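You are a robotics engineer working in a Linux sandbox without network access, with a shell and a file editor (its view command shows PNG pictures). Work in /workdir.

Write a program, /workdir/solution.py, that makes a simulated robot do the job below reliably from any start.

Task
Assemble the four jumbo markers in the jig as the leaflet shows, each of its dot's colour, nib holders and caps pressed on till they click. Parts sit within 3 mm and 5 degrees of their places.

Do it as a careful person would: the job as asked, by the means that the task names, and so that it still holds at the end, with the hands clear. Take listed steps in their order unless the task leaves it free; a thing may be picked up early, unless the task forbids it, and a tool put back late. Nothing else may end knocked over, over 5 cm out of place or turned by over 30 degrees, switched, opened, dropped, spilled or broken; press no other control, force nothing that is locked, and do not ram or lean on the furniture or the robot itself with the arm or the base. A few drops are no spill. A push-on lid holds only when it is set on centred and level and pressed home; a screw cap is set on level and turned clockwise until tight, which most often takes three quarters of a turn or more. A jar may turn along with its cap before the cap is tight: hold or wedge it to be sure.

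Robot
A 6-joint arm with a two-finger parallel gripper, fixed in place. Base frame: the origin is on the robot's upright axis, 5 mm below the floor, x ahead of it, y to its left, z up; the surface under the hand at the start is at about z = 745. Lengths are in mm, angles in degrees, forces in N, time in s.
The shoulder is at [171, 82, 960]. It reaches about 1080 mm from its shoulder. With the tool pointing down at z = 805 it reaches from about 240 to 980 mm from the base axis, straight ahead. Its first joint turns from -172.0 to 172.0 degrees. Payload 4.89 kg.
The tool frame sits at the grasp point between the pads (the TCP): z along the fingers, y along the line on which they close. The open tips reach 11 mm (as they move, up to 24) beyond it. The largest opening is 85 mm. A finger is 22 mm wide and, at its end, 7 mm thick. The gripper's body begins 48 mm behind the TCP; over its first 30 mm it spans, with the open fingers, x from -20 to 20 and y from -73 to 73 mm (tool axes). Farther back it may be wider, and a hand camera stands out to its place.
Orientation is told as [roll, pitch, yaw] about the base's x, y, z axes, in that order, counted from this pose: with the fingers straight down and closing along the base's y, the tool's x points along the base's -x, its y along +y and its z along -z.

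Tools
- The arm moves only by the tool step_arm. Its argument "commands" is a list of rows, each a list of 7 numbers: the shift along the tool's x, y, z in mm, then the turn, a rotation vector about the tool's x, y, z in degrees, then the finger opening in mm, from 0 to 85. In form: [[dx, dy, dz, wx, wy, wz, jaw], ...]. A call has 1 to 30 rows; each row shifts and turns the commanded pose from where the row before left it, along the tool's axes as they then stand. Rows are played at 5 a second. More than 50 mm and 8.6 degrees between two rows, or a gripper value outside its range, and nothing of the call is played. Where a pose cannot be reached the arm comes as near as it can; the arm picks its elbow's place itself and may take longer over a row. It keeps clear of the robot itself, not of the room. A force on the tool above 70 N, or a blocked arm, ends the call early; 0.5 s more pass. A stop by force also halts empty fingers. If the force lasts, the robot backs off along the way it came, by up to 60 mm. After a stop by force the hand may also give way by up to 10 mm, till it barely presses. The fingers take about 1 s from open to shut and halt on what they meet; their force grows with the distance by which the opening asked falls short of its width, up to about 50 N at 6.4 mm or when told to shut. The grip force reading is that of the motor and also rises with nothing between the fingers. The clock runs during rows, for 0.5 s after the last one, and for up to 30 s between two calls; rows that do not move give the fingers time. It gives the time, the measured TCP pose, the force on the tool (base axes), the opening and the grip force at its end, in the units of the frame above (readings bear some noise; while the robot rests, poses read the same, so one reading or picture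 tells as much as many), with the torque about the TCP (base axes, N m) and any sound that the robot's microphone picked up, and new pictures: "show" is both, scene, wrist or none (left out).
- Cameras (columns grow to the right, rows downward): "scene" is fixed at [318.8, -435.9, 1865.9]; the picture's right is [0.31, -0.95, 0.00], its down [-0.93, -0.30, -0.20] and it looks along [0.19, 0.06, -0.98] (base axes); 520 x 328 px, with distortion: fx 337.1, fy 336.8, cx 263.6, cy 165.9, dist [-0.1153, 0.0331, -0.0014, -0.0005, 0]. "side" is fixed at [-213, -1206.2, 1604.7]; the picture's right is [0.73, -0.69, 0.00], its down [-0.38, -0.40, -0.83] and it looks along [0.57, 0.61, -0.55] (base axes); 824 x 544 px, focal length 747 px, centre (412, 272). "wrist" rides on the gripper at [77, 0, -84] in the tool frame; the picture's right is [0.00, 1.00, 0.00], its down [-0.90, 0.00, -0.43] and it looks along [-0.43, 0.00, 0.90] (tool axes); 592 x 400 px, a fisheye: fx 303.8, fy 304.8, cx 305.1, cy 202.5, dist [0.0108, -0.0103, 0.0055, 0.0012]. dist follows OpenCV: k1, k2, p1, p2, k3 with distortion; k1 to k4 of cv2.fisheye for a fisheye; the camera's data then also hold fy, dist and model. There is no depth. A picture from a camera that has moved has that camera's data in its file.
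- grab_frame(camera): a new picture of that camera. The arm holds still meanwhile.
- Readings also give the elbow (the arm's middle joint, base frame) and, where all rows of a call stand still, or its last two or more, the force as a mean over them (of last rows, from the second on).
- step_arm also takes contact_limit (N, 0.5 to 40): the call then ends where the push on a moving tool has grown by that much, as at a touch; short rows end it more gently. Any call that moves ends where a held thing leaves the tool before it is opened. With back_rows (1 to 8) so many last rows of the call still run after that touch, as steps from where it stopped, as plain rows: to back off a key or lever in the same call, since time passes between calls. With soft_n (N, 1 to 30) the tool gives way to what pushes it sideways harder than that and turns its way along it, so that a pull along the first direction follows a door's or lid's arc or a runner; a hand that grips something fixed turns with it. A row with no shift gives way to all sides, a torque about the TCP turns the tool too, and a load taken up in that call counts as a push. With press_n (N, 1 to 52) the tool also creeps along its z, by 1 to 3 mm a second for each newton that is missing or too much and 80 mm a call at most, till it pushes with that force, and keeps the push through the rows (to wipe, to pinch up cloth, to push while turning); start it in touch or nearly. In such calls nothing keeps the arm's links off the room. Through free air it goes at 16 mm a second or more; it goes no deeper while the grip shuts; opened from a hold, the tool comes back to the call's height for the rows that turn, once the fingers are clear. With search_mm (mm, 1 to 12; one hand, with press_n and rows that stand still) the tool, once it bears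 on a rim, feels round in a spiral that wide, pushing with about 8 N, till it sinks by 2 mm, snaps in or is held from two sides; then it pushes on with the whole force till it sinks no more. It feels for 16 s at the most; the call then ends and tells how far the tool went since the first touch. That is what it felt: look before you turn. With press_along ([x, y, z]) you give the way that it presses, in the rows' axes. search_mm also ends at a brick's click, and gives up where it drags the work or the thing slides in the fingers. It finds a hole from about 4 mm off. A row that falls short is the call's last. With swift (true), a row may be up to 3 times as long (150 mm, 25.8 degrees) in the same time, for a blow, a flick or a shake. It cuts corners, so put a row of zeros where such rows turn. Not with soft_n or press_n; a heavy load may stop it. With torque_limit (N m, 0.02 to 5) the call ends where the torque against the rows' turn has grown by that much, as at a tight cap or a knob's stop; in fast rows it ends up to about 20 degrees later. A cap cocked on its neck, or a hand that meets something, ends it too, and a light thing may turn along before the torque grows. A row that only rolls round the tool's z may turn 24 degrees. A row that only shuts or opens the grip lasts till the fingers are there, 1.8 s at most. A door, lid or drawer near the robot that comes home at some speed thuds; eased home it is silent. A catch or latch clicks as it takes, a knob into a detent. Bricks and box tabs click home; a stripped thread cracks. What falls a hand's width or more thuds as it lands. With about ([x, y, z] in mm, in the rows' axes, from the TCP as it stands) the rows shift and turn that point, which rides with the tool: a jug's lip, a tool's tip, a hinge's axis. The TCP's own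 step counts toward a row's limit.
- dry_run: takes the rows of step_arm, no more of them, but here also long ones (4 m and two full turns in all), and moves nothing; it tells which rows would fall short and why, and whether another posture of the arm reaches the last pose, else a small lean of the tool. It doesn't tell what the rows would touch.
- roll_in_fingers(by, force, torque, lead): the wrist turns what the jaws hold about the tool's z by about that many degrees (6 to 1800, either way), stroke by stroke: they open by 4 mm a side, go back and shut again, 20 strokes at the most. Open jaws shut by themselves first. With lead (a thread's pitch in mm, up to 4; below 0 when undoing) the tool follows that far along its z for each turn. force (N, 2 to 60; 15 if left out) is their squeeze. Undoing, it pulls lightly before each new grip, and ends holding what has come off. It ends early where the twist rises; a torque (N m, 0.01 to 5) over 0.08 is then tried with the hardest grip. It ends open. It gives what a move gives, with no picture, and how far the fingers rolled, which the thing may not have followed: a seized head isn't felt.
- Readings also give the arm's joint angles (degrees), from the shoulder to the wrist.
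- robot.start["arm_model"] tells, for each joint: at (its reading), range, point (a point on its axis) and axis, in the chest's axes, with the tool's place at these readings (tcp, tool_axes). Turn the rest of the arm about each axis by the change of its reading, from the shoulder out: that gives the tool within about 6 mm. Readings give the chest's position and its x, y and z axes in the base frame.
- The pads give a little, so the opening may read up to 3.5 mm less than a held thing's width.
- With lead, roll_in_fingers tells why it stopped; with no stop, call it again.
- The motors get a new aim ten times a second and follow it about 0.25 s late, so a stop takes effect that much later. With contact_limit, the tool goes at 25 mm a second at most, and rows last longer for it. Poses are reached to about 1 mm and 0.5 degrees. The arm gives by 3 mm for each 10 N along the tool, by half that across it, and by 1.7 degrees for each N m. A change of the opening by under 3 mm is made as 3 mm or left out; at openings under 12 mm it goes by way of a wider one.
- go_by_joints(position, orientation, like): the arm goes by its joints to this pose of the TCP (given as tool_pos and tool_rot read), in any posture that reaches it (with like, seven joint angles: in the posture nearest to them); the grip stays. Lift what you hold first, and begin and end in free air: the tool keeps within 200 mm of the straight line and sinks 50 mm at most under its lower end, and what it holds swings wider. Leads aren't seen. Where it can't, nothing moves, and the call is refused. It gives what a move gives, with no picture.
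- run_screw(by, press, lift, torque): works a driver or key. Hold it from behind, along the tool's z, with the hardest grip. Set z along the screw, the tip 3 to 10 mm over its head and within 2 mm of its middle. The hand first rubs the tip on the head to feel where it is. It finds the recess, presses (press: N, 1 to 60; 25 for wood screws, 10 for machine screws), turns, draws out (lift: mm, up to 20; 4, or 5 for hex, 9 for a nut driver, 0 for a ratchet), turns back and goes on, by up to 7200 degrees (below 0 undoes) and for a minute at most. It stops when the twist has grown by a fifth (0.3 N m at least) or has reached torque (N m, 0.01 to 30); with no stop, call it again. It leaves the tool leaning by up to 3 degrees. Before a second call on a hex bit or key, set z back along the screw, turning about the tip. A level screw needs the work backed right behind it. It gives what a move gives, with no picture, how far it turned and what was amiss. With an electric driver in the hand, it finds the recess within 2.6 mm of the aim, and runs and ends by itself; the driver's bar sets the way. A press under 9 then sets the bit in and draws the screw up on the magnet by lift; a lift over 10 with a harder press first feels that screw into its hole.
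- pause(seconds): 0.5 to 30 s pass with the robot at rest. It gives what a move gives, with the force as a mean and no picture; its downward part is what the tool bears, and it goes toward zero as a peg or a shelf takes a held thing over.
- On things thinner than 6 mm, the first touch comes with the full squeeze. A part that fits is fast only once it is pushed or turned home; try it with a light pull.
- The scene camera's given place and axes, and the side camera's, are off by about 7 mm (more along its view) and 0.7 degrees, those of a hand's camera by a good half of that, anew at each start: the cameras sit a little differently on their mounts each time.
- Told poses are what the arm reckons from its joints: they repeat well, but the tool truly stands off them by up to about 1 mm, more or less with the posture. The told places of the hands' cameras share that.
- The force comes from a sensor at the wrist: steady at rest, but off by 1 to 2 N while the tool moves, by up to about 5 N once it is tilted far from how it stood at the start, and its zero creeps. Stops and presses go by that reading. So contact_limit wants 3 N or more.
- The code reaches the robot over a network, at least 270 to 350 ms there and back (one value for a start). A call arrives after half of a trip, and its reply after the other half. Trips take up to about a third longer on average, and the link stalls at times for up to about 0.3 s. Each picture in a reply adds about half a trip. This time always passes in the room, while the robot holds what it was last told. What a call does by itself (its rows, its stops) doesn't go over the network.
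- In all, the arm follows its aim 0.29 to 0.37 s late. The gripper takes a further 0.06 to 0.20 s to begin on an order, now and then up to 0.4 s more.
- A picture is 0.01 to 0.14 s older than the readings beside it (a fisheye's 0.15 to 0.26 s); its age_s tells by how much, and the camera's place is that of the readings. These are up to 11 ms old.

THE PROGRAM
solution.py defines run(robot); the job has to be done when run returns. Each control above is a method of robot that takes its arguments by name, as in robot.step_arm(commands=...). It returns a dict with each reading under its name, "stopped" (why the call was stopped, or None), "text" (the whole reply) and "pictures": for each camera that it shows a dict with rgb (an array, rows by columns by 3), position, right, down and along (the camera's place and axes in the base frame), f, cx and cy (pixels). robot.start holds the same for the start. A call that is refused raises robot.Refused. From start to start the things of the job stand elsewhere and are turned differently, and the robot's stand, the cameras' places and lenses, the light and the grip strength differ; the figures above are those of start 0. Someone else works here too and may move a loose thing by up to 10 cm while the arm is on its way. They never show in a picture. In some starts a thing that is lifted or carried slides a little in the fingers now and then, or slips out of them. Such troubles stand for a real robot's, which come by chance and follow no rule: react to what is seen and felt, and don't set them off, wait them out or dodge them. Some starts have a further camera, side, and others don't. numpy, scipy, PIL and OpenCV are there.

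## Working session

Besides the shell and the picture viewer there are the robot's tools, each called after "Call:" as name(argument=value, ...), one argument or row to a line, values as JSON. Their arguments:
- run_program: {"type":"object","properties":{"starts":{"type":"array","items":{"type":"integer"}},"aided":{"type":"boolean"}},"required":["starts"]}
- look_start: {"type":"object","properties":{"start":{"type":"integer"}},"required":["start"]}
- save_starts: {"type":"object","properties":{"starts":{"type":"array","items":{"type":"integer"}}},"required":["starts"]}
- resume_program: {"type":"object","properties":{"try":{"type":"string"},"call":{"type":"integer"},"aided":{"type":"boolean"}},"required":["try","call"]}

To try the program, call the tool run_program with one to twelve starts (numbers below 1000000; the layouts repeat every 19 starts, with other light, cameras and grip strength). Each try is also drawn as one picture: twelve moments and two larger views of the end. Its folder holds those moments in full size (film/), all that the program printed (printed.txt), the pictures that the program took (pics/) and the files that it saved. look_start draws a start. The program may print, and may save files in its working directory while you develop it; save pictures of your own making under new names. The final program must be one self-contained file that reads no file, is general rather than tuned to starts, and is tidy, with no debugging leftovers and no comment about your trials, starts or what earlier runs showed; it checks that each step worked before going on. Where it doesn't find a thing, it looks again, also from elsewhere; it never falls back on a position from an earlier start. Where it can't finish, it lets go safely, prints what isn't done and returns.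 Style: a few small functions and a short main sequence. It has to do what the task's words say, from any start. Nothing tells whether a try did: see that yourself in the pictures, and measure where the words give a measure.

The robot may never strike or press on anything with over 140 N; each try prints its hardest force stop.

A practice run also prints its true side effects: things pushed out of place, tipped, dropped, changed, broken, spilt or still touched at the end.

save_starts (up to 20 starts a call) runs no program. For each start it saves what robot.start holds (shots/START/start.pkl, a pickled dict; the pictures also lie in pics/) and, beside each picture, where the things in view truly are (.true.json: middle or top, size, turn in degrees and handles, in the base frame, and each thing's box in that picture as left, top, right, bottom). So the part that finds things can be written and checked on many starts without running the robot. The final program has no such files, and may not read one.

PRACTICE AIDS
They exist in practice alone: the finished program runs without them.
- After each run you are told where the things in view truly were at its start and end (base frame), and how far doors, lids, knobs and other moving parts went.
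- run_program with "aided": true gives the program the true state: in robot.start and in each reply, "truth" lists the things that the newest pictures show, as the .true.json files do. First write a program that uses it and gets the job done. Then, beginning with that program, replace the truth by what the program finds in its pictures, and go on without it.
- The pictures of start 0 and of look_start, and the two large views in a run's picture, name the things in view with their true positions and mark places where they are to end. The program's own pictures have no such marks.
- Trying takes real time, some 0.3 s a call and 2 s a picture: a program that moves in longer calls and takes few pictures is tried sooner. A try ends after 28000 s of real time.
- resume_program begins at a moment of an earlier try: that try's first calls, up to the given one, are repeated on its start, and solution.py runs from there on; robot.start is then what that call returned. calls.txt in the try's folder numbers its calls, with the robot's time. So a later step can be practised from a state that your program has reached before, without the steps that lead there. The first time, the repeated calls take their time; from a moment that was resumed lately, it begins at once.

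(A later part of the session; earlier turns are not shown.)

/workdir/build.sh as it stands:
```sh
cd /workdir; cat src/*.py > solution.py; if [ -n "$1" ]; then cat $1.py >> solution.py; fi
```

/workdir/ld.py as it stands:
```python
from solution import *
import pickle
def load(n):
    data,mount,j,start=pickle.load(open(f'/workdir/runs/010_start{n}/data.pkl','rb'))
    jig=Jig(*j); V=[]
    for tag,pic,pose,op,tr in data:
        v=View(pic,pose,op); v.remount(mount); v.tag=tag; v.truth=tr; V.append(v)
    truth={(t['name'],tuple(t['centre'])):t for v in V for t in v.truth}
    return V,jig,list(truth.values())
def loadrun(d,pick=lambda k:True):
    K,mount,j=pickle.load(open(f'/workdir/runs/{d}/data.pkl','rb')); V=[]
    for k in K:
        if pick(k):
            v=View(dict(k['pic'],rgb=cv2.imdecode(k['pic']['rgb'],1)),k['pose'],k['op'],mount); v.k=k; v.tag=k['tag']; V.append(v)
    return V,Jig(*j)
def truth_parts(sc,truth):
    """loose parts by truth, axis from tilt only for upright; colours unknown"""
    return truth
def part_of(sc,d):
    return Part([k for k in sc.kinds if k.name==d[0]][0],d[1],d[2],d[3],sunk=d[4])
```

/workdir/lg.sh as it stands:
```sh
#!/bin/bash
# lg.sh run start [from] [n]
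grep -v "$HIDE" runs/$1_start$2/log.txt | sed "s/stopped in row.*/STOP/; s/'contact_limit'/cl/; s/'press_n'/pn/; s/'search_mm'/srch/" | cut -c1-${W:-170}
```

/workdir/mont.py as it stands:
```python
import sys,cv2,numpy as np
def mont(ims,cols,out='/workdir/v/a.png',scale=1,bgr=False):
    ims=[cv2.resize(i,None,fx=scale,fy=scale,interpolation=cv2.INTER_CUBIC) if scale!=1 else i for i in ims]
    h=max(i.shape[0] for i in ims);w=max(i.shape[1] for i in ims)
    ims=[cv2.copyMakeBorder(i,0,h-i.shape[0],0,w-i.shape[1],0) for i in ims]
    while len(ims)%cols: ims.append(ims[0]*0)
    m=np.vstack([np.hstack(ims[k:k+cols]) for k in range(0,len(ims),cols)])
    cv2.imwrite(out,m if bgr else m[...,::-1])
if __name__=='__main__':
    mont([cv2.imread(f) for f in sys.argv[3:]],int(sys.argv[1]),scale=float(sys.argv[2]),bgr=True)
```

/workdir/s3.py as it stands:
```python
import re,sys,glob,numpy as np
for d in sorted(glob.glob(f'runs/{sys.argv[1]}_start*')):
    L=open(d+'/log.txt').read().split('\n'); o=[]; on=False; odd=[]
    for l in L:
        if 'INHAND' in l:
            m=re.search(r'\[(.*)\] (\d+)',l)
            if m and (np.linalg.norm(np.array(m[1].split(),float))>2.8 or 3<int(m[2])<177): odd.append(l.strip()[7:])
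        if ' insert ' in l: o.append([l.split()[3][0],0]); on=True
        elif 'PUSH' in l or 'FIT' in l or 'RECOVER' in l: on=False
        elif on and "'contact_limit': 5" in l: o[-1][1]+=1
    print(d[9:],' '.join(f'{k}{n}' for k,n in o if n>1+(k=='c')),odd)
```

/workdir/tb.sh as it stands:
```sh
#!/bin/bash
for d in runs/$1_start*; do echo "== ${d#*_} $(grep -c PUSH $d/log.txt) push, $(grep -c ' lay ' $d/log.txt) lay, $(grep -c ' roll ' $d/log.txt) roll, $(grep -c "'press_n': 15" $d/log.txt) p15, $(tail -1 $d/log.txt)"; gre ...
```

Call:
run_program(
  starts=[57,58,59,60,61,62,63,64,65,66,67,68],
  aided=false,
)

```text
start 57: the program ran to its end; ended at 1948 s after 765 calls; force stops 0; side effects: none; picture: runs/037_start57/film.png
truly, at the start (base frame, mm): marker barrel middle [547.0, -110.0, 788.0], turned -58.0 degrees; ink core middle [604.0, 16.0, 796.0], turned -94.0 degrees; marker barrel middle [745.0, 65.0, 788.0], turned -145.0 degrees; ink core middle [598.0, -90.0, 796.0], turned -94.0 degrees; marker barrel middle [734.0, -345.0, 788.0], turned -70.0 degrees; ink core middle [608.0, 68.0, 796.0], turned -94.0 degrees; marker barrel middle [722.0, -91.0, 788.0], turned 163.0 degrees; ink core middle [601.0, -37.0, 796.0], turned -94.0 degrees; nib holder middle [768.0, -710.0, 757.0], turned 48.0 degrees; jumbo cap middle [437.0, -457.0, 757.0], turned -101.0 degrees; nib holder middle [531.0, -418.0, 757.0], turned -115.0 degrees; jumbo cap middle [427.0, -592.0, 757.0], turned 20.0 degrees; nib holder middle [684.0, -600.0, 757.0], turned -121.0 degrees; jumbo cap middle [624.0, -788.0, 757.0], turned 158.0 degrees; nib holder middle [492.0, -318.0, 757.0], turned -107.0 degrees; jumbo cap middle [439.0, -339.0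, 757.0], turned -3.0 degrees
truly, at the end (base frame, mm): marker barrel middle [601.0, -247.0, 793.0], turned -102.0 degrees; ink core middle [601.0, -247.0, 800.0], turned -126.0 degrees; marker barrel middle [598.0, -299.0, 793.0], turned 173.0 degrees; ink core middle [598.0, -299.0, 800.0], turned -102.0 degrees; marker barrel middle [594.0, -353.0, 793.0], turned -93.0 degrees; ink core middle [595.0, -353.0, 800.0], turned -138.0 degrees; marker barrel middle [591.0, -405.0, 793.0], turned 142.0 degrees; ink core middle [591.0, -406.0, 800.0], turned -128.0 degrees; nib holder middle [601.0, -247.0, 852.0], turned 10.0 degrees; jumbo cap middle [601.0, -247.0, 868.0], turned 162.0 degrees; nib holder middle [598.0, -299.0, 852.0], turned -139.0 degrees; jumbo cap middle [598.0, -300.0, 869.0], turned 160.0 degrees; nib holder middle [594.0, -353.0, 852.0], turned 180.0 degrees; jumbo cap middle [594.0, -353.0, 868.0], turned 169.0 degrees; nib holder middle [591.0, -405.0, 852.0], turned 160.0 degrees; jumbo cap middle [591.0, -405.0, 868.0], turned 161.0 degrees

start 58: the program ran to its end; ended at 1218 s after 488 calls; force stops 0; side effects: none; picture: runs/037_start58/film.png
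truly, at the start (base frame, mm): marker barrel middle [177.0, 641.0, 778.0], turned -144.0 degrees; ink core middle [157.0, 750.0, 786.0], turned -45.0 degrees; marker barrel middle [457.0, 689.0, 778.0], turned 53.0 degrees; ink core middle [232.0, 675.0, 786.0], turned -45.0 degrees; marker barrel middle [52.0, 895.0, 778.0], turned -46.0 degrees; ink core middle [119.0, 788.0, 786.0], turned -45.0 degrees; marker barrel middle [365.0, 690.0, 778.0], turned 145.0 degrees; ink core middle [194.0, 713.0, 786.0], turned -45.0 degrees; nib holder middle [524.0, 428.0, 748.0], turned -155.0 degrees; jumbo cap middle [601.0, 226.0, 747.0], turned 11.0 degrees; nib holder middle [560.0, 560.0, 748.0], turned -105.0 degrees; jumbo cap middle [633.0, 347.0, 747.0], turned -133.0 degrees; nib holder middle [470.0, 610.0, 748.0], turned -136.0 degrees; jumbo cap middle [446.0, 331.0, 747.0], turned -92.0 degrees; nib holder middle [598.0, 396.0, 748.0], turned -144.0 degrees; jumbo cap middle [790.0, 429.0, 747.0], turned -25.0 degrees
truly, at the end (base frame, mm): marker barrel middle [352.0, 576.0, 784.0], turned -128.0 degrees; ink core middle [352.0, 577.0, 791.0], turned -89.0 degrees; marker barrel middle [390.0, 539.0, 784.0], turned 41.0 degrees; ink core middle [390.0, 540.0, 791.0], turned -60.0 degrees; marker barrel middle [428.0, 501.0, 784.0], turned -26.0 degrees; ink core middle [428.0, 502.0, 791.0], turned -81.0 degrees; marker barrel middle [466.0, 463.0, 784.0], turned 121.0 degrees; ink core middle [467.0, 463.0, 791.0], turned -62.0 degrees; nib holder middle [352.0, 576.0, 843.0], turned -108.0 degrees; jumbo cap middle [352.0, 576.0, 859.0], turned -121.0 degrees; nib holder middle [390.0, 539.0, 843.0], turned -129.0 degrees; jumbo cap middle [390.0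, 539.0, 861.0], turned -130.0 degrees; nib holder middle [428.0, 501.0, 843.0], turned -114.0 degrees; jumbo cap middle [428.0, 501.0, 859.0], turned -130.0 degrees; nib holder middle [466.0, 463.0, 843.0], turned -152.0 degrees; jumbo cap middle [466.0, 463.0, 859.0], turned -156.0 degrees

start 59: the program ran to its end; ended at 1306 s after 495 calls; force stops 0; side effects: none; picture: runs/037_start59/film.png
truly, at the start (base frame, mm): marker barrel middle [724.0, 143.0, 784.0], turned -47.0 degrees; ink core middle [653.0, 380.0, 792.0], turned -95.0 degrees; marker barrel middle [590.0, 462.0, 784.0], turned 84.0 degrees; ink core middle [645.0, 272.0, 792.0], turned -95.0 degrees; marker barrel middle [478.0, 61.0, 784.0], turned 164.0 degrees; ink core middle [658.0, 434.0, 792.0], turned -95.0 degrees; marker barrel middle [802.0, 460.0, 784.0], turned 35.0 degrees; ink core middle [649.0, 326.0, 792.0], turned -95.0 degrees; nib holder middle [773.0, -325.0, 753.0], turned 151.0 degrees; jumbo cap middle [764.0, -451.0, 753.0], turned 26.0 degrees; nib holder middle [653.0, -218.0, 753.0], turned -35.0 degrees; jumbo cap middle [478.0, -177.0, 753.0], turned 178.0 degrees; nib holder middle [710.0, 68.0, 753.0], turned 170.0 degrees; jumbo cap middle [469.0, -312.0, 753.0], turned 149.0 degrees; nib holder middle [630.0, -127.0, 753.0], turned 25.0 degrees; jumbo cap middle [553.0, 31.0, 753.0], turned 149.0 degrees
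truly, at the end (base frame, mm): marker barrel middle [647.0, 119.0, 790.0], turned -47.0 degrees; ink core middle [646.0, 119.0, 797.0], turned -124.0 degrees; marker barrel middle [642.0, 65.0, 790.0], turned 85.0 degrees; ink core middle [642.0, 64.0, 797.0], turned -105.0 degrees; marker barrel middle [638.0, 11.0, 790.0], turned -168.0 degrees; ink core middle [638.0, 10.0, 797.0], turned -117.0 degrees; marker barrel middle [634.0, -43.0, 790.0], turned 4.0 degrees; ink core middle [633.0, -43.0, 797.0], turned -129.0 degrees; nib holder middle [647.0, 119.0, 850.0], turned -155.0 degrees; jumbo cap middle [647.0, 119.0, 866.0], turned -170.0 degrees; nib holder middle [642.0, 65.0, 850.0], turned -172.0 degrees; jumbo cap middle [642.0, 65.0, 866.0], turned -170.0 degrees; nib holder middle [638.0, 11.0, 850.0], turned 171.0 degrees; jumbo cap middle [638.0, 11.0, 866.0], turned -48.0 degrees; nib holder middle [634.0, -43.0, 850.0], turned 167.0 degrees; jumbo cap middle [634.0, -43.0, 866.0], turned -179.0 degrees

start 60: the program ran to its end; ended at 1173 s after 456 calls; force stops 0; side effects: none; picture: runs/037_start60/film.png
truly, at the start (base frame, mm): marker barrel middle [744.0, -14.0, 793.0], turned -161.0 degrees; ink core middle [611.0, 208.0, 801.0], turned -86.0 degrees; marker barrel middle [724.0, 54.0, 793.0], turned -22.0 degrees; ink core middle [619.0, 98.0, 801.0], turned -86.0 degrees; marker barrel middle [785.0, -188.0, 793.0], turned 161.0 degrees; ink core middle [607.0, 263.0, 801.0], turned -86.0 degrees; marker barrel middle [681.0, 355.0, 761.0], turned 138.0 degrees; ink core middle [615.0, 153.0, 801.0], turned -86.0 degrees; nib holder middle [453.0, -175.0, 761.0], turned -25.0 degrees; jumbo cap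 middle [703.0, -300.0, 760.0], turned -5.0 degrees; nib holder middle [764.0, -112.0, 761.0], turned -78.0 degrees; jumbo cap middle [730.0, -191.0, 760.0], turned -156.0 degrees; nib holder middle [582.0, -169.0, 761.0], turned -34.0 degrees; jumbo cap middle [593.0, -430.0, 760.0], turned 130.0 degrees; nib holder middle [486.0, -521.0, 761.0], turned 18.0 degrees; jumbo cap middle [591.0, -364.0, 760.0], turned -42.0 degrees
truly, at the end (base frame, mm): marker barrel middle [646.0, -50.0, 799.0], turned -160.0 degrees; ink core middle [646.0, -50.0, 806.0], turned -117.0 degrees; marker barrel middle [650.0, -105.0, 799.0], turned -60.0 degrees; ink core middle [650.0, -104.0, 806.0], turned -106.0 degrees; marker barrel middle [654.0, -160.0, 799.0], turned 162.0 degrees; ink core middle [654.0, -160.0, 806.0], turned -115.0 degrees; marker barrel middle [659.0, -215.0, 799.0], turned 87.0 degrees; ink core middle [659.0, -216.0, 806.0], turned -116.0 degrees; nib holder middle [646.0, -50.0, 860.0], turned 180.0 degrees; jumbo cap middle [646.0, -50.0, 877.0], turned 180.0 degrees; nib holder middle [650.0, -105.0, 860.0], turned -179.0 degrees; jumbo cap middle [650.0, -105.0, 877.0], turned 158.0 degrees; nib holder middle [654.0, -160.0, 860.0], turned -175.0 degrees; jumbo cap middle [654.0, -160.0, 877.0], turned 157.0 degrees; nib holder middle [659.0, -215.0, 860.0], turned -176.0 degrees; jumbo cap middle [659.0, -215.0, 877.0], turned 170.0 degrees

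start 61: the program ran to its end; ended at 1239 s after 476 calls; force stops 1, the hardest at 70 N; side effects: none; picture: runs/037_start61/film.png
truly, at the start (base frame, mm): marker barrel middle [747.0, -43.0, 776.0], turned 126.0 degrees; ink core middle [578.0, 10.0, 784.0], turned -94.0 degrees; marker barrel middle [518.0, -145.0, 776.0], turned -19.0 degrees; ink core middle [571.0, -94.0, 784.0], turned -94.0 degrees; marker barrel middle [596.0, 151.0, 746.0], turned -2.0 degrees; ink core middle [581.0, 62.0, 784.0], turned -94.0 degrees; marker barrel middle [486.0, -366.0, 776.0], turned -48.0 degrees; ink core middle [574.0, -42.0, 784.0], turned -94.0 degrees; nib holder middle [591.0, -527.0, 746.0], turned 93.0 degrees; jumbo cap middle [415.0, -390.0, 745.0], turned 143.0 degrees; nib holder middle [701.0, -363.0, 746.0], turned -122.0 degrees; jumbo cap middle [654.0, -427.0, 745.0], turned 41.0 degrees; nib holder middle [642.0, -499.0, 746.0], turned 82.0 degrees; jumbo cap middle [511.0, -629.0, 745.0], turned 86.0 degrees; nib holder middle [631.0, -325.0, 746.0], turned -175.0 degrees; jumbo cap middle [508.0, -530.0, 745.0], turned 68.0 degrees
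truly, at the end (base frame, mm): marker barrel middle [573.0, -253.0, 781.0], turned 107.0 degrees; ink core middle [574.0, -252.0, 788.0], turned -121.0 degrees; marker barrel middle [570.0, -305.0, 781.0], turned -37.0 degrees; ink core middle [571.0, -305.0, 788.0], turned -102.0 degrees; marker barrel middle [567.0, -357.0, 781.0], turned -114.0 degrees; ink core middle [566.0, -357.0, 788.0], turned -131.0 degrees; marker barrel middle [563.0, -409.0, 781.0], turned -49.0 degrees; ink core middle [563.0, -410.0, 788.0], turned -138.0 degrees; nib holder middle [573.0, -253.0, 839.0], turned -149.0 degrees; jumbo cap middle [573.0, -253.0, 855.0], turned 160.0 degrees; nib holder middle [570.0, -305.0, 839.0], turned 163.0 degrees; jumbo cap middle [570.0, -305.0, 855.0], turned 161.0 degrees; nib holder middle [567.0, -357.0, 839.0], turned -68.0 degrees; jumbo cap middle [567.0, -357.0, 855.0], turned 160.0 degrees; nib holder middle [563.0, -409.0, 839.0], turned 141.0 degrees; jumbo cap middle [563.0, -409.0, 855.0], turned 170.0 degrees

start 62: the program ran to its end; ended at 2500 s after 1088 calls; force stops 0; side effects: none; picture: runs/037_start62/film.png
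truly, at the start (base frame, mm): marker barrel middle [648.0, -360.0, 780.0], turned -41.0 degrees; ink core middle [595.0, 19.0, 788.0], turned -95.0 degrees; marker barrel middle [524.0, -242.0, 780.0], turned 88.0 degrees; ink core middle [586.0, -87.0, 788.0], turned -95.0 degrees; marker barrel middle [651.0, -252.0, 780.0], turned -122.0 degrees; ink core middle [599.0, 72.0, 788.0], turned -95.0 degrees; marker barrel middle [768.0, 56.0, 780.0], turned 75.0 degrees; ink core middle [590.0, -34.0, 788.0], turned -95.0 degrees; nib holder middle [449.0, -303.0, 749.0], turned 154.0 degrees; jumbo cap middle [546.0, -598.0, 749.0], turned 35.0 degrees; nib holder middle [609.0, -489.0, 749.0], turned 10.0 degrees; jumbo cap middle [519.0, -527.0, 749.0], turned 111.0 degrees; nib holder middle [515.0, -684.0, 749.0], turned 70.0 degrees; jumbo cap middle [364.0, -386.0, 749.0], turned 84.0 degrees; nib holder middle [649.0, -426.0, 749.0], turned 1.0 degrees; jumbo cap middle [619.0, -592.0, 749.0], turned -108.0 degrees
truly, at the end (base frame, mm): marker barrel middle [587.0, -243.0, 785.0], turned -31.0 degrees; ink core middle [587.0, -244.0, 792.0], turned -113.0 degrees; marker barrel middle [583.0, -296.0, 785.0], turned 58.0 degrees; ink core middle [582.0, -296.0, 792.0], turned -92.0 degrees; marker barrel middle [579.0, -349.0, 785.0], turned -132.0 degrees; ink core middle [579.0, -348.0, 792.0], turned -132.0 degrees; marker barrel middle [574.0, -402.0, 785.0], turned 22.0 degrees; ink core middle [575.0, -402.0, 792.0], turned -143.0 degrees; nib holder middle [587.0, -243.0, 844.0], turned 160.0 degrees; jumbo cap middle [587.0, -243.0, 860.0], turned 160.0 degrees; nib holder middle [498.0, -532.0, 748.0], turned -149.0 degrees; jumbo cap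 middle [546.0, -517.0, 749.0], turned 24.0 degrees; nib holder middle [579.0, -349.0, 844.0], turned 160.0 degrees; jumbo cap middle [579.0, -349.0, 860.0], turned 150.0 degrees; nib holder middle [574.0, -402.0, 844.0], turned 160.0 degrees; jumbo cap middle [574.0, -402.0, 860.0], turned 169.0 degrees

start 63: the program ran to its end; ended at 1040 s after 420 calls; force stops 0; side effects: none; picture: runs/037_start63/film.png
truly, at the start (base frame, mm): marker barrel middle [932.0, 41.0, 784.0], turned -145.0 degrees; ink core middle [958.0, -8.0, 793.0], turned -133.0 degrees; marker barrel middle [799.0, -146.0, 784.0], turned -92.0 degrees; ink core middle [881.0, -90.0, 793.0], turned -133.0 degrees; marker barrel middle [987.0, -179.0, 784.0], turned 166.0 degrees; ink core middle [996.0, 33.0, 793.0], turned -133.0 degrees; marker barrel middle [756.0, -174.0, 784.0], turned -127.0 degrees; ink core middle [920.0, -49.0, 793.0], turned -133.0 degrees; nib holder middle [503.0, -367.0, 752.0], turned 164.0 degrees; jumbo cap middle [700.0, -398.0, 752.0], turned 35.0 degrees; nib holder middle [628.0, -660.0, 752.0], turned 126.0 degrees; jumbo cap middle [511.0, -461.0, 752.0], turned 171.0 degrees; nib holder middle [418.0, -419.0, 752.0], turned 38.0 degrees; jumbo cap middle [590.0, -298.0, 752.0], turned 14.0 degrees; nib holder middle [376.0, -593.0, 752.0], turned 17.0 degrees; jumbo cap middle [488.0, -715.0, 752.0], turned 173.0 degrees
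truly, at the end (base frame, mm): marker barrel middle [793.0, -208.0, 790.0], turned -135.0 degrees; ink core middle [794.0, -208.0, 798.0], turned -132.0 degrees; marker barrel middle [755.0, -249.0, 790.0], turned -106.0 degrees; ink core middle [756.0, -249.0, 798.0], turned -144.0 degrees; marker barrel middle [716.0, -290.0, 790.0], turned -163.0 degrees; ink core middle [717.0, -289.0, 798.0], turned -151.0 degrees; marker barrel middle [679.0, -331.0, 790.0], turned -146.0 degrees; ink core middle [679.0, -331.0, 798.0], turned -170.0 degrees; nib holder middle [793.0, -208.0, 852.0], turned 140.0 degrees; jumbo cap middle [793.0, -208.0, 869.0], turned 139.0 degrees; nib holder middle [755.0, -249.0, 852.0], turned 172.0 degrees; jumbo cap middle [755.0, -249.0, 870.0], turned 150.0 degrees; nib holder middle [716.0, -290.0, 852.0], turned 137.0 degrees; jumbo cap middle [716.0, -290.0, 869.0], turned 161.0 degrees; nib holder middle [679.0, -331.0, 852.0], turned 150.0 degrees; jumbo cap middle [679.0, -331.0, 869.0], turned 150.0 degrees

start 64: the program ran to its end; ended at 1202 s after 459 calls; force stops 0; side effects: none; picture: runs/037_start64/film.png
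truly, at the start (base frame, mm): marker barrel middle [746.0, -85.0, 784.0], turned -127.0 degrees; ink core middle [645.0, 157.0, 792.0], turned -92.0 degrees; marker barrel middle [884.0, 134.0, 784.0], turned 65.0 degrees; ink core middle [642.0, 48.0, 792.0], turned -92.0 degrees; marker barrel middle [516.0, -60.0, 784.0], turned 86.0 degrees; ink core middle [647.0, 211.0, 792.0], turned -92.0 degrees; marker barrel middle [766.0, 242.0, 784.0], turned 117.0 degrees; ink core middle [643.0, 102.0, 792.0], turned -92.0 degrees; nib holder middle [684.0, -458.0, 753.0], turned 18.0 degrees; jumbo cap middle [572.0, -292.0, 753.0], turned -115.0 degrees; nib holder middle [691.0, -146.0, 753.0], turned 110.0 degrees; jumbo cap middle [739.0, -384.0, 753.0], turned -120.0 degrees; nib holder middle [783.0, -277.0, 753.0], turned -170.0 degrees; jumbo cap middle [555.0, -491.0, 753.0], turned -120.0 degrees; nib holder middle [728.0, -594.0, 753.0], turned 61.0 degrees; jumbo cap middle [720.0, -241.0, 753.0], turned -13.0 degrees
truly, at the end (base frame, mm): marker barrel middle [651.0, -104.0, 790.0], turned -169.0 degrees; ink core middle [652.0, -104.0, 797.0], turned -114.0 degrees; marker barrel middle [649.0, -159.0, 790.0], turned 44.0 degrees; ink core middle [648.0, -158.0, 797.0], turned -105.0 degrees; marker barrel middle [647.0, -213.0, 790.0], turned 46.0 degrees; ink core middle [648.0, -213.0, 797.0], turned -121.0 degrees; marker barrel middle [646.0, -267.0, 790.0], turned 78.0 degrees; ink core middle [646.0, -267.0, 797.0], turned -124.0 degrees; nib holder middle [651.0, -104.0, 850.0], turned 170.0 degrees; jumbo cap middle [651.0, -104.0, 866.0], turned 170.0 degrees; nib holder middle [649.0, -159.0, 850.0], turned -107.0 degrees; jumbo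 cap middle [649.0, -159.0, 866.0], turned 170.0 degrees; nib holder middle [647.0, -213.0, 850.0], turned 162.0 degrees; jumbo cap middle [647.0, -213.0, 866.0], turned 160.0 degrees; nib holder middle [646.0, -267.0, 850.0], turned 159.0 degrees; jumbo cap middle [646.0, -267.0, 866.0], turned 9.0 degrees

start 65: the program ran to its end; ended at 1133 s after 447 calls; force stops 0; side effects: none; picture: runs/037_start65/film.png
truly, at the start (base frame, mm): marker barrel middle [647.0, -157.0, 784.0], turned -160.0 degrees; ink core middle [711.0, 99.0, 792.0], turned -95.0 degrees; marker barrel middle [520.0, -35.0, 784.0], turned -53.0 degrees; ink core middle [701.0, -6.0, 792.0], turned -95.0 degrees; marker barrel middle [695.0, 256.0, 784.0], turned 39.0 degrees; ink core middle [716.0, 151.0, 792.0], turned -95.0 degrees; marker barrel middle [772.0, -179.0, 784.0], turned 103.0 degrees; ink core middle [706.0, 47.0, 792.0], turned -95.0 degrees; nib holder middle [468.0, -592.0, 754.0], turned 45.0 degrees; jumbo cap middle [602.0, -696.0, 753.0], turned -133.0 degrees; nib holder middle [696.0, -565.0, 754.0], turned 154.0 degrees; jumbo cap middle [669.0, -512.0, 753.0], turned 5.0 degrees; nib holder middle [803.0, -299.0, 754.0], turned 173.0 degrees; jumbo cap middle [536.0, -349.0, 753.0], turned 29.0 degrees; nib holder middle [580.0, -186.0, 754.0], turned -80.0 degrees; jumbo cap middle [547.0, -619.0, 753.0], turned -131.0 degrees
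truly, at the end (base frame, mm): marker barrel middle [699.0, -164.0, 789.0], turned 159.0 degrees; ink core middle [699.0, -165.0, 796.0], turned -112.0 degrees; marker barrel middle [694.0, -216.0, 789.0], turned -103.0 degrees; ink core middle [695.0, -216.0, 796.0], turned -109.0 degrees; marker barrel middle [690.0, -268.0, 789.0], turned -5.0 degrees; ink core middle [689.0, -268.0, 796.0], turned -122.0 degrees; marker barrel middle [684.0, -320.0, 789.0], turned 65.0 degrees; ink core middle [684.0, -320.0, 796.0], turned -123.0 degrees; nib holder middle [699.0, -164.0, 847.0], turned 168.0 degrees; jumbo cap middle [699.0, -164.0, 863.0], turned 153.0 degrees; nib holder middle [694.0, -216.0, 847.0], turned 161.0 degrees; jumbo cap middle [694.0, -216.0, 863.0], turned 160.0 degrees; nib holder middle [690.0, -268.0, 847.0], turned 159.0 degrees; jumbo cap middle [690.0, -268.0, 863.0], turned 160.0 degrees; nib holder middle [684.0, -320.0, 847.0], turned 161.0 degrees; jumbo cap middle [684.0, -321.0, 863.0], turned 160.0 degrees

start 66: the program ran to its end; ended at 1155 s after 440 calls; force stops 0; side effects: none; picture: runs/037_start66/film.png
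truly, at the start (base frame, mm): marker barrel middle [582.0, -210.0, 792.0], turned 156.0 degrees; ink core middle [579.0, -323.0, 801.0], turned -129.0 degrees; marker barrel middle [480.0, -379.0, 792.0], turned 179.0 degrees; ink core middle [511.0, -407.0, 801.0], turned -129.0 degrees; marker barrel middle [732.0, -428.0, 792.0], turned 170.0 degrees; ink core middle [613.0, -281.0, 801.0], turned -129.0 degrees; marker barrel middle [468.0, -609.0, 792.0], turned -174.0 degrees; ink core middle [545.0, -365.0, 801.0], turned -129.0 degrees; nib holder middle [215.0, -769.0, 762.0], turned -169.0 degrees; jumbo cap middle [279.0, -630.0, 761.0], turned 68.0 degrees; nib holder middle [316.0, -567.0, 762.0], turned -161.0 degrees; jumbo cap middle [203.0, -987.0, 761.0], turned 9.0 degrees; nib holder middle [278.0, -479.0, 762.0], turned 140.0 degrees; jumbo cap middle [339.0, -750.0, 761.0], turned -33.0 degrees; nib holder middle [258.0, -910.0, 762.0], turned 33.0 degrees; jumbo cap middle [142.0, -704.0, 761.0], turned -46.0 degrees
truly, at the end (base frame, mm): marker barrel middle [426.0, -535.0, 798.0], turned 126.0 degrees; ink core middle [427.0, -536.0, 805.0], turned -155.0 degrees; marker barrel middle [392.0, -577.0, 798.0], turned 140.0 degrees; ink core middle [393.0, -577.0, 805.0], turned -147.0 degrees; marker barrel middle [358.0, -619.0, 798.0], turned 143.0 degrees; ink core middle [358.0, -619.0, 805.0], turned -172.0 degrees; marker barrel middle [324.0, -661.0, 798.0], turned 155.0 degrees; ink core middle [324.0, -661.0, 805.0], turned -160.0 degrees; nib holder middle [426.0, -535.0, 858.0], turned 130.0 degrees; jumbo cap middle [426.0, -535.0, 874.0], turned 90.0 degrees; nib holder middle [392.0, -577.0, 858.0], turned 49.0 degrees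; jumbo cap middle [392.0, -577.0, 874.0], turned 171.0 degrees; nib holder middle [358.0, -619.0, 858.0], turned 130.0 degrees; jumbo cap middle [358.0, -619.0, 874.0], turned 130.0 degrees; nib holder middle [324.0, -661.0, 858.0], turned 130.0 degrees; jumbo cap middle [324.0, -661.0, 874.0], turned 130.0 degrees

start 67: the program ran to its end; ended at 1276 s after 494 calls; force stops 0; side effects: none; picture: runs/037_start67/film.png
truly, at the start (base frame, mm): marker barrel middle [458.0, -99.0, 784.0], turned 73.0 degrees; ink core middle [648.0, 196.0, 791.0], turned -87.0 degrees; marker barrel middle [466.0, 261.0, 784.0], turned -133.0 degrees; ink core middle [653.0, 92.0, 791.0], turned -87.0 degrees; marker barrel middle [571.0, -50.0, 784.0], turned -113.0 degrees; ink core middle [645.0, 248.0, 791.0], turned -87.0 degrees; marker barrel middle [757.0, 287.0, 784.0], turned -45.0 degrees; ink core middle [650.0, 144.0, 791.0], turned -87.0 degrees; nib holder middle [499.0, -387.0, 754.0], turned -43.0 degrees; jumbo cap middle [800.0, -275.0, 753.0], turned 114.0 degrees; nib holder middle [717.0, -144.0, 754.0], turned -100.0 degrees; jumbo cap middle [672.0, -302.0, 753.0], turned -112.0 degrees; nib holder middle [641.0, -414.0, 754.0], turned 97.0 degrees; jumbo cap middle [720.0, -362.0, 753.0], turned 79.0 degrees; nib holder middle [680.0, -482.0, 754.0], turned -101.0 degrees; jumbo cap middle [583.0, -191.0, 753.0], turned 127.0 degrees
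truly, at the end (base frame, mm): marker barrel middle [673.0, -66.0, 789.0], turned 42.0 degrees; ink core middle [673.0, -66.0, 796.0], turned -112.0 degrees; marker barrel middle [675.0, -119.0, 789.0], turned -176.0 degrees; ink core middle [675.0, -119.0, 796.0], turned -117.0 degrees; marker barrel middle [678.0, -170.0, 789.0], turned 71.0 degrees; ink core middle [678.0, -170.0, 796.0], turned -114.0 degrees; marker barrel middle [681.0, -222.0, 789.0], turned -85.0 degrees; ink core middle [680.0, -222.0, 796.0], turned -135.0 degrees; nib holder middle [673.0, -66.0, 847.0], turned 173.0 degrees; jumbo cap middle [673.0, -66.0, 863.0], turned 170.0 degrees; nib holder middle [675.0, -118.0, 847.0], turned 134.0 degrees; jumbo cap middle [675.0, -118.0, 863.0], turned 170.0 degrees; nib holder middle [678.0, -170.0, 847.0], turned -165.0 degrees; jumbo cap middle [678.0, -170.0, 863.0], turned 175.0 degrees; nib holder middle [681.0, -222.0, 847.0], turned 172.0 degrees; jumbo cap middle [680.0, -222.0, 863.0], turned 170.0 degrees

start 68: the program ran to its end; ended at 1013 s after 397 calls; force stops 0; side effects: none; picture: runs/037_start68/film.png
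truly, at the start (base frame, mm): marker barrel middle [762.0, -363.0, 776.0], turned -22.0 degrees; ink core middle [848.0, -93.0, 785.0], turned -134.0 degrees; marker barrel middle [1023.0, -244.0, 776.0], turned -103.0 degrees; ink core middle [771.0, -174.0, 785.0], turned -134.0 degrees; marker barrel middle [789.0, 14.0, 776.0], turned 130.0 degrees; ink core middle [887.0, -53.0, 785.0], turned -134.0 degrees; marker barrel middle [708.0, -23.0, 776.0], turned 48.0 degrees; ink core middle [810.0, -134.0, 785.0], turned -134.0 degrees; nib holder middle [690.0, -467.0, 744.0], turned -49.0 degrees; jumbo cap middle [336.0, -638.0, 744.0], turned 41.0 degrees; nib holder middle [499.0, -561.0, 744.0], turned -86.0 degrees; jumbo cap middle [354.0, -521.0, 744.0], turned -33.0 degrees; nib holder middle [377.0, -449.0, 744.0], turned -155.0 degrees; jumbo cap middle [590.0, -469.0, 744.0], turned -21.0 degrees; nib holder middle [505.0, -731.0, 744.0], turned -117.0 degrees; jumbo cap middle [373.0, -763.0, 744.0], turned -28.0 degrees
truly, at the end (base frame, mm): marker barrel middle [681.0, -292.0, 782.0], turned -16.0 degrees; ink core middle [682.0, -291.0, 790.0], turned -142.0 degrees; marker barrel middle [643.0, -332.0, 782.0], turned -64.0 degrees; ink core middle [642.0, -332.0, 790.0], turned -156.0 degrees; marker barrel middle [604.0, -373.0, 782.0], turned 102.0 degrees; ink core middle [603.0, -373.0, 790.0], turned -157.0 degrees; marker barrel middle [565.0, -413.0, 782.0], turned 48.0 degrees; ink core middle [565.0, -413.0, 790.0], turned -175.0 degrees; nib holder middle [681.0, -292.0, 844.0], turned 152.0 degrees; jumbo cap middle [681.0, -292.0, 861.0], turned 150.0 degrees; nib holder middle [643.0, -332.0, 844.0], turned 139.0 degrees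; jumbo cap middle [643.0, -332.0, 861.0], turned 148.0 degrees; nib holder middle [604.0, -373.0, 844.0], turned 150.0 degrees; jumbo cap middle [604.0, -373.0, 861.0], turned 94.0 degrees; nib holder middle [565.0, -413.0, 844.0], turned 130.0 degrees; jumbo cap middle [565.0, -413.0, 861.0], turned 153.0 degrees
```

```bash
cd /workdir; ./tb.sh 037; python3 s3.py 037
```

```text
== start57 6 push, 4 lay, 1 roll, 4 p15, END calls 765 pics 130 clock 1948.2 real 1208 cpu 100
missing [('barrel', 'black')] weak {'green barrel': 0.55};#79 SEARCH black nib holder;2 the black barrel doesn't go in;the red nib holder may have been moved;#607 SEARCH red nib holder;
== start58 7 push, 2 lay, 0 roll, 1 p15, END calls 488 pics 105 clock 1218.1 real 810 cpu 70
a move was cut short (stopped in row 4: the held thing left the tool; the commanded pose i;#158 SEARCH red barrel;
== start59 8 push, 3 lay, 0 roll, 2 p15, END calls 495 pics 102 clock 1305.9 real 863 cpu 75
a move was cut short (stopped in row 8: the held thing left the tool; the commanded pose i;#359 SEARCH red cap;
== start60 6 push, 3 lay, 0 roll, 0 p15, END calls 456 pics 102 clock 1173.0 real 768 cpu 74

== start61 6 push, 2 lay, 0 roll, 3 p15, END calls 476 pics 106 clock 1239.3 real 830 cpu 73
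the black nib holder isn't home;#258 SEARCH black nib holder;the red nib holder may have been moved;#303 SEARCH red nib holder;
== start62 5 push, 4 lay, 0 roll, 38 p15, END calls 1088 pics 91 clock 2500.2 real 1797 cpu 69
a move was cut short (stopped in row 14: the held thing left the tool; the commanded pose ;#254 SEARCH blue nib holder;4 the blue nib holder doesn't go on;not fitted: blue nib holder, blue cap;
== start63 5 push, 1 lay, 0 roll, 0 p15, END calls 420 pics 91 clock 1040.2 real 718 cpu 67

== start64 6 push, 2 lay, 1 roll, 6 p15, END calls 459 pics 101 clock 1202.1 real 786 cpu 72
the green cap may have been moved;#153 SEARCH green cap;
== start65 8 push, 0 lay, 0 roll, 0 p15, END calls 447 pics 86 clock 1133.2 real 791 cpu 65
the black barrel may have been moved;
== start66 4 push, 1 lay, 1 roll, 4 p15, END calls 440 pics 96 clock 1154.8 real 764 cpu 69

== start67 5 push, 1 lay, 1 roll, 0 p15, END calls 494 pics 118 clock 1275.5 real 826 cpu 76
a move was cut short (stopped in row 8: the held thing left the tool; the commanded pose i;#132 SEARCH red barrel;a move was cut short (stopped in row 27: the held thing left the tool; the commanded pose ;#160 SEARCH red barrel;the red nib holder may have been moved;#365 SEARCH red nib holder;
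== start68 4 push, 0 lay, 0 roll, 0 p15, END calls 397 pics 87 clock 1013.1 real 709 cpu 64

start57 b35 b35 i3 n2 n4 []
start58 i2 i4 []
start59 i2 []
start60 n2 []
start61  []
start62 n2 n54 n54 n54 n54 []
start63 i2 n3 n2 []
start64 n3 []
start65 n6 n2 n2 []
start66 i4 i2 n2 []
start67 i2 n2 []
start68  []
```

```bash
cd /workdir && HIDE='^    #' W=170 ./lg.sh 037 62 | grep -n -A200 "FIT blue nib" | grep -A9 "FIT blue nib" | head -70; grep -A8 "insert blue nib" runs/037_start62/log.txt | head -10 | cut -c1-150
```

```text
85:#241 t626 FIT blue nib holder
86-  #245 inspect blue nib holder m0.91 at [ 607.9 -488.1  749.2] ax [0.98 0.17 0.  ]  2 
87-  #245 take blue nib holder slant 52 w 23.5 open 37.5 cost 5
88-   hover 1 m1.01 moved 0.5 
89-   hover 3 m0.94 moved 0.3 
90-   held 24.3
91-a move was cut short (STOP
92-  #252 RECOVER 0.0
93-#254 t659 FIT black nib holder
94-  #254 SEARCH blue nib holder
--
104:#286 t743 FIT blue nib holder
105-  #290 inspect blue nib holder m0.47 at [ 551.1 -518.1  749.2] ax [ 0.46 -0.89  0.  ]  2 
106-  #290 take blue nib holder slant 60 w 23.5 open 37.5 cost 3
107-   hover 1 m0.45 moved 0.5 
108-   hover 3 m0.46 moved 0.3 
109-   held 23.2
110-  #298 insert blue nib holder [ 566.1 -292.9  840.7]
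111-the blue nib holder doesn't go on
112-  #460 RECOVER 23.2
113-  #462 lay blue nib holder [ 545. -506.  749.]
114:#466 t1132 FIT blue nib holder
115-  #470 inspect blue nib holder m0.46 at [ 547.8 -519.6  749.2] ax [ 0.44 -0.9   0.  ]  2 
116-  #470 take blue nib holder slant 60 w 23.5 open 37.5 cost 12
117-   hover 1 m0.46 moved 0.3 
118-   hover 3 m0.46 moved 0.1 
119-   held 23.2
120-  #478 insert blue nib holder [ 566.1 -292.9  835.1]
121-the blue nib holder doesn't go on
122-  #640 RECOVER 22.7
123-  #642 lay blue nib holder [ 542. -508.  749.]
124:#646 t1518 FIT blue nib holder
125-  #650 inspect blue nib holder m0.46 at [ 549.1 -522.   749.2] ax [ 0.42 -0.91  0.  ]  2 
126-  #650 take blue nib holder slant 60 w 23.5 open 37.5 cost 13
127-   hover 1 m0.46 moved 0.2 
128-   hover 3 m0.46 moved 0.2 
129-   held 22.7
130-  #658 insert blue nib holder [ 566.1 -292.9  835.1]
131-the blue nib holder doesn't go on
132-  #820 RECOVER 22.7
133-  #822 lay blue nib holder [ 543. -510.  749.]
134:#826 t1899 FIT blue nib holder
135-  #830 inspect blue nib holder m0.46 at [ 549.3 -521.7  749.2] ax [ 0.4  -0.92  0.  ]  2 
136-  #830 take blue nib holder slant 60 w 23.5 open 37.5 cost 12
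137-   hover 1 m0.48 moved 0.5 
138-   hover 3 m0.46 moved 0.4 
139-   held 22.7
140-  #838 insert blue nib holder [ 566.1 -292.9  835.1]
141-the blue nib holder doesn't go on
142-  #1000 RECOVER 22.7
143-  #1002 lay blue nib holder [ 544. -509.  749.]
  #298 insert blue nib holder [ 566.1 -292.9  840.7]
    #299 t781 21 {'contact_limit': 5} pos [565.8, -293.3, 860.3] F [-1.2, 0.9, 0.2] op 23.2 stopped in row 13: the force on the tool changed by as muc
    #300 t783 6 {'press_n': 13.92} pos [564.9, -292.8, 860.2] F [-1.4, 1.1, 15.0] op 23.2   
    #302 t787 19 {'contact_limit': 5} pos [569.0, -293.2, 860.7] F [-1.6, 1.0, -0.2] op 23.2 stopped in row 8: the force on the tool changed by as muc
    #303 t790 6 {'press_n': 13.92} pos [568.8, -293.3, 860.4] F [-1.7, 0.7, 13.2] op 23.2   
    #305 t793 19 {'contact_limit': 5} pos [567.2, -291.2, 860.2] F [-1.5, 1.0, -0.5] op 23.2 stopped in row 8: the force on the tool changed by as muc
    #306 t796 6 {'press_n': 13.92} pos [566.9, -291.3, 860.1] F [-1.6, 1.7, 13.8] op 23.2   
    #308 t800 19 {'contact_limit': 5} pos [565.4, -291.3, 860.4] F [-1.3, 1.3, 0.1] op 23.2 stopped in row 8: the force on the tool changed by as much
    #309 t802 6 {'press_n': 13.92} pos [564.7, -291.1, 860.2] F [-1.0, 1.3, 13.8] op 23.2   
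--
```

```bash
cd /workdir && cat d5.py; HIDE='^    #' W=170 ./lg.sh 037 57 | head -60
```

```text
# d5.py run n n n : crops around the current part with black map
from ld import *
from d3 import crop,drawn
from mont import mont
import sys
N=list(map(int,sys.argv[2:]))
V,jig=loadrun(sys.argv[1],lambda k:k['n'] in N); sc=Scene(jig); a=[];b=[]
for v in V:
    p=part_of(sc,v.k['cur']); a.append(crop(v,p.heart,170,drawn(v,p),230)); b.append(crop(v,p.heart,170,np.dstack([(v.maps[c].clip(0,1)*255).astype(np.uint8) for c in (p.colour,'white','white')]),230))
mont(a+b,len(a))
#59 t134 jig [ 571.4 -324.   782.4] yaw -3.6 scale 1.021 table 744.7 ('green', 'red', 'blue', 'black') mount [-4.7  3.8  3.9  0.   0.2 -0.1] 
 missing [('barrel', 'black')] weak {'green barrel': 0.55}
  #63 inspect black nib holder m0.69 at [ 767.8 -710.5  756.5] ax [0.66 0.75 0.  ]  2 
  #63 take black nib holder slant 90 w 51.0 open 65.0 cost 32
   hover 1 m0.76 moved 1.4 
   hover 3 m0.68 moved 0.6 
   held 51.1
  #69 lay black nib holder [ 439. -196.  756.]
  #79 SEARCH black nib holder
   found black nib holder m0.75 at [ 456.1 -234.4  755.9] ax [ 0.8   0.5  -0.33] 
  #89 inspect black nib holder m0.70 at [ 456.4 -234.1  755.9] ax [ 0.81  0.49 -0.33]  2 
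  #93 inspect blue nib holder m0.80 at [ 531.7 -416.9  756.5] ax [-0.42 -0.91  0.  ]  2 
  #93 roll blue nib holder [-15.   7.  -0.]
  #104 inspect blue nib holder m0.78 at [ 522.  -417.8  755.9] ax [-0.37 -0.87 -0.33]  2 
   hollow red cap [-0.93  0.37  0.  ] None
   hollow red cap [ 0.93 -0.37 -0.  ] 0.14
  #108 inspect red cap m0.93 at [ 624.5 -788.   755.9] ax [-0.93  0.37  0.  ]  2 
#108 t295 FIT black barrel
  #112 inspect black barrel m0.54 at [ 546.9 -111.6  788.2] ax [-0.03  0.03  1.  ]  2 
  #112 take black barrel slant 0 w 24.5 open 38.5 cost 1
   hover 1 m0.46 moved 1.1 
   hover 3 m0.50 moved 0.5 
   held 24.4
  #120 insert black barrel [ 600.8 -246.1  813.4]
the black barrel doesn't go in
  #225 RECOVER 24.4
  #227 lay black barrel [ 547. -111.  782.]
#231 t591 FIT green barrel
  #235 inspect green barrel m0.46 at [722.  -91.1 787.5] ax [-0. -0.  1.]  2 
  #235 take green barrel slant 0 w 24.5 open 38.5 cost 0
   hover 1 m0.44 moved 0.5 
   hover 3 m0.45 moved 0.3 
   held 24.4
  #243 insert green barrel [ 590.9 -405.   813.4]
   #250 sees green barrel m0.60 off [ 1.   0.3 -1.2] 
#250 t639 FIT blue barrel
  #254 inspect blue barrel m0.47 at [744.9  65.4 787.5] ax [ 0. -0.  1.]  2 
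  #254 take blue barrel slant 0 w 24.5 open 38.5 cost 0
   hover 1 m0.63 moved 0.7 
   hover 3 m0.52 moved 0.5 
   held 24.4
  #262 insert blue barrel [ 597.5 -299.1  813.4]
   #269 sees blue barrel m0.56 off [-0.1 -0.1 -0.4] 
#269 t687 FIT red barrel
  #273 inspect red barrel m0.58 at [ 734.  -345.3  787.5] ax [0. 0. 1.]  2 
  #273 take red barrel slant 0 w 24.5 open 38.5 cost 0
   hover 1 m0.75 moved 0.5 
   hover 3 m0.63 moved 0.3 
   held 24.0
  #281 insert red barrel [ 594.2 -352.   824.4]
   #287 sees red barrel m0.58 off [-0.1 -0.2 -0.1] 
#287 t729 FIT black barrel
  #295 inspect black barrel m0.52 at [ 536.3 -107.4  788.2] ax [-0.04  0.03  1.  ]  2 
  #295 take black barrel slant 0 w 24.5 open 38.5 cost 0
   hover 1 m0.39 moved 1.2 
   hover 3 m0.45 moved 0.6 
   held 24.4
  #303 insert black barrel [ 600.8 -246.1  824.4]
the black barrel doesn't go in
  #408 RECOVER 23.6
```

```bash
cd /workdir && export OMP_NUM_THREADS=1; ./build.sh; cat ld.py | head -40; python3 - <<'EOF'
import pickle
K=pickle.load(open('runs/037_start62/data.pkl','rb'))[0]
print([(k['n'],k['tag']) for k in K if 250<k['n']<300 or 460<k['n']<480])
K=pickle.load(open('runs/037_start57/data.pkl','rb'))[0]
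print([(k['n'],k['tag']) for k in K if 105<k['n']<130 or 285<k['n']<305 or 405<k['n']<440])
EOF
HIDE='^    #' W=170 ./lg.sh 037 57 | sed -n 61,75p;  grep -A9 "insert black barrel" runs/037_start57/log.txt | cut -c1-120
```

```text
from solution import *
import pickle
def load(n):
    data,mount,j,start=pickle.load(open(f'/workdir/runs/010_start{n}/data.pkl','rb'))
    jig=Jig(*j); V=[]
    for tag,pic,pose,op,tr in data:
        v=View(pic,pose,op); v.remount(mount); v.tag=tag; v.truth=tr; V.append(v)
    truth={(t['name'],tuple(t['centre'])):t for v in V for t in v.truth}
    return V,jig,list(truth.values())
def loadrun(d,pick=lambda k:True):
    K,mount,j=pickle.load(open(f'/workdir/runs/{d}/data.pkl','rb')); V=[]
    for k in K:
        if pick(k):
            v=View(dict(k['pic'],rgb=cv2.imdecode(k['pic']['rgb'],1)),k['pose'],k['op'],mount); v.k=k; v.tag=k['tag']; V.append(v)
    return V,Jig(*j)
def truth_parts(sc,truth):
    """loose parts by truth, axis from tilt only for upright; colours unknown"""
    return truth
def part_of(sc,d):
    return Part([k for k in sc.kinds if k.name==d[0]][0],d[1],d[2],d[3],sunk=d[4])
[(256, 'search'), (258, 'search'), (260, 'search'), (262, 'close_views'), (264, 'close_views'), (266, 'take'), (288, 'close_views'), (290, 'close_views'), (292, 'take'), (468, 'close_views'), (470, 'close_views'), (472, 'take')]
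[(106, 'close_views'), (108, 'close_views'), (110, 'close_views'), (112, 'close_views'), (114, 'take'), (287, 'sees'), (289, 'close_views'), (291, 'close_views'), (293, 'close_views'), (295, 'close_views'), (297, 'take'), (416, 'close_views'), (418, 'close_views'), (420, 'close_views'), (422, 'close_views'), (424, 'take'), (436, 'sees'), (438, 'close_views')]
  #410 lay black barrel [ 536. -107.  782.]
#414 t1035 FIT black barrel
  #422 inspect black barrel m0.39 at [526.8 -95.  787.5] ax [0. 0. 1.]  2 
  #422 take black barrel slant 0 w 24.5 open 38.5 cost 0
   hover 1 m0.52 moved 0.3 
   hover 3 m0.43 moved 0.2 
   held 24.4
  #430 insert black barrel [ 600.8 -246.1  824.4]
   #436 sees black barrel m0.61 off [-0.9 -1.3  0.6] 
   hollow red cap [-0.93  0.37  0.  ] None
   hollow red cap [ 0.93 -0.37 -0.  ] 0.1
  #440 inspect red cap m0.93 at [ 624.7 -788.2  755.9] ax [-0.93  0.37  0.  ]  2 
#440 t1108 FIT blue ink core
  #444 inspect blue ink core m0.89 at [596.8 -89.3 795.6] ax [0. 0. 1.]  2 
  #444 take blue ink core slant 0 w 14.3 open 28.3 cost 0
  #120 insert black barrel [ 600.8 -246.1  813.4]
    #121 t334 16 {'contact_limit': 5} pos [600.4, -245.8, 845.2] F [-0.2, 0.1, 1.3] op 24.4 stopped in row 14: the force
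    #122 t337 11 {'press_n': 9.25} pos [602.0, -246.6, 844.5] F [4.1, -0.5, 9.7] op 24.4   
    #124 t341 12 {'contact_limit': 5} pos [601.1, -244.7, 845.1] F [-0.7, 0.0, 0.5] op 24.4 stopped in row 7: the force 
    #125 t344 11 {'press_n': 9.25} pos [602.1, -246.0, 844.6] F [0.1, 0.3, 8.6] op 24.4   
    #127 t348 13 {'contact_limit': 5} pos [601.2, -244.2, 845.3] F [-0.2, 0.7, 1.6] op 24.4 stopped in row 8: the force 
    #128 t351 11 {'press_n': 9.25} pos [602.4, -244.6, 844.8] F [1.9, -1.6, 9.1] op 24.4   
    #130 t355 13 {'contact_limit': 5} pos [598.4, -244.0, 844.8] F [-1.2, 0.4, 1.1] op 24.4 stopped in row 8: the force 
    #131 t358 11 {'press_n': 9.25} pos [599.0, -244.8, 845.1] F [1.5, -1.3, 9.6] op 24.4   
    #133 t362 12 {'contact_limit': 5} pos [597.9, -244.9, 844.9] F [0.1, 0.7, 0.8] op 24.4 stopped in row 7: the force o
--
  #303 insert black barrel [ 600.8 -246.1  824.4]
    #304 t777 16 {'contact_limit': 5} pos [600.5, -246.3, 856.1] F [-0.9, 0.6, 1.0] op 24.4 stopped in row 14: the force
    #305 t780 11 {'press_n': 9.53} pos [601.3, -247.5, 855.4] F [1.4, -0.7, 9.8] op 24.0   
    #307 t784 13 {'contact_limit': 5} pos [601.7, -244.9, 856.1] F [-0.7, 0.4, 0.5] op 24.0 stopped in row 8: the force 
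    #308 t787 11 {'press_n': 9.53} pos [602.2, -245.9, 855.6] F [-2.0, -1.9, 6.2] op 24.0   
    #310 t791 12 {'contact_limit': 5} pos [600.8, -243.7, 856.0] F [-0.3, 0.6, 1.0] op 24.0 stopped in row 8: the force 
    #311 t794 11 {'press_n': 9.53} pos [601.4, -244.4, 855.9] F [-2.1, -0.6, 7.3] op 24.0   
    #313 t798 13 {'contact_limit': 5} pos [599.9, -243.3, 855.9] F [-0.3, 0.5, 2.2] op 24.0 stopped in row 8: the force 
    #314 t801 11 {'press_n': 9.53} pos [600.3, -244.6, 855.6] F [-1.3, -0.7, 9.6] op 24.0   
    #316 t805 13 {'contact_limit': 5} pos [598.3, -245.0, 855.9] F [-0.6, 1.3, 1.5] op 24.0 stopped in row 8: the force 
--
  #430 insert black barrel [ 600.8 -246.1  824.4]
    #431 t1082 16 {'contact_limit': 5} pos [601.3, -245.3, 848.8] F [-0.3, 0.4, 1.2] op 24.4   
    #432 t1084 1 {'contact_limit': 6} pos [601.3, -245.5, 824.6] F [-0.5, 0.8, 1.2] op 24.4   
   #436 sees black barrel m0.61 off [-0.9 -1.3  0.6] 
   hollow red cap [-0.93  0.37  0.  ] None
   hollow red cap [ 0.93 -0.37 -0.  ] 0.1
  #440 inspect red cap m0.93 at [ 624.7 -788.2  755.9] ax [-0.93  0.37  0.  ]  2 
#440 t1108 FIT blue ink core
  #444 inspect blue ink core m0.89 at [596.8 -89.3 795.6] ax [0. 0. 1.]  2 
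  #444 take blue ink core slant 0 w 14.3 open 28.3 cost 0
```

```bash
cd /workdir && export OMP_NUM_THREADS=1; python3 d5.py 037_start62 288 290 292 468 470 && cp v/a.png v/a62.png; python3 d5.py 037_start57 110 112 114 295 297 422 && cp v/a.png v/a57.png
```

```text
(no output)
```

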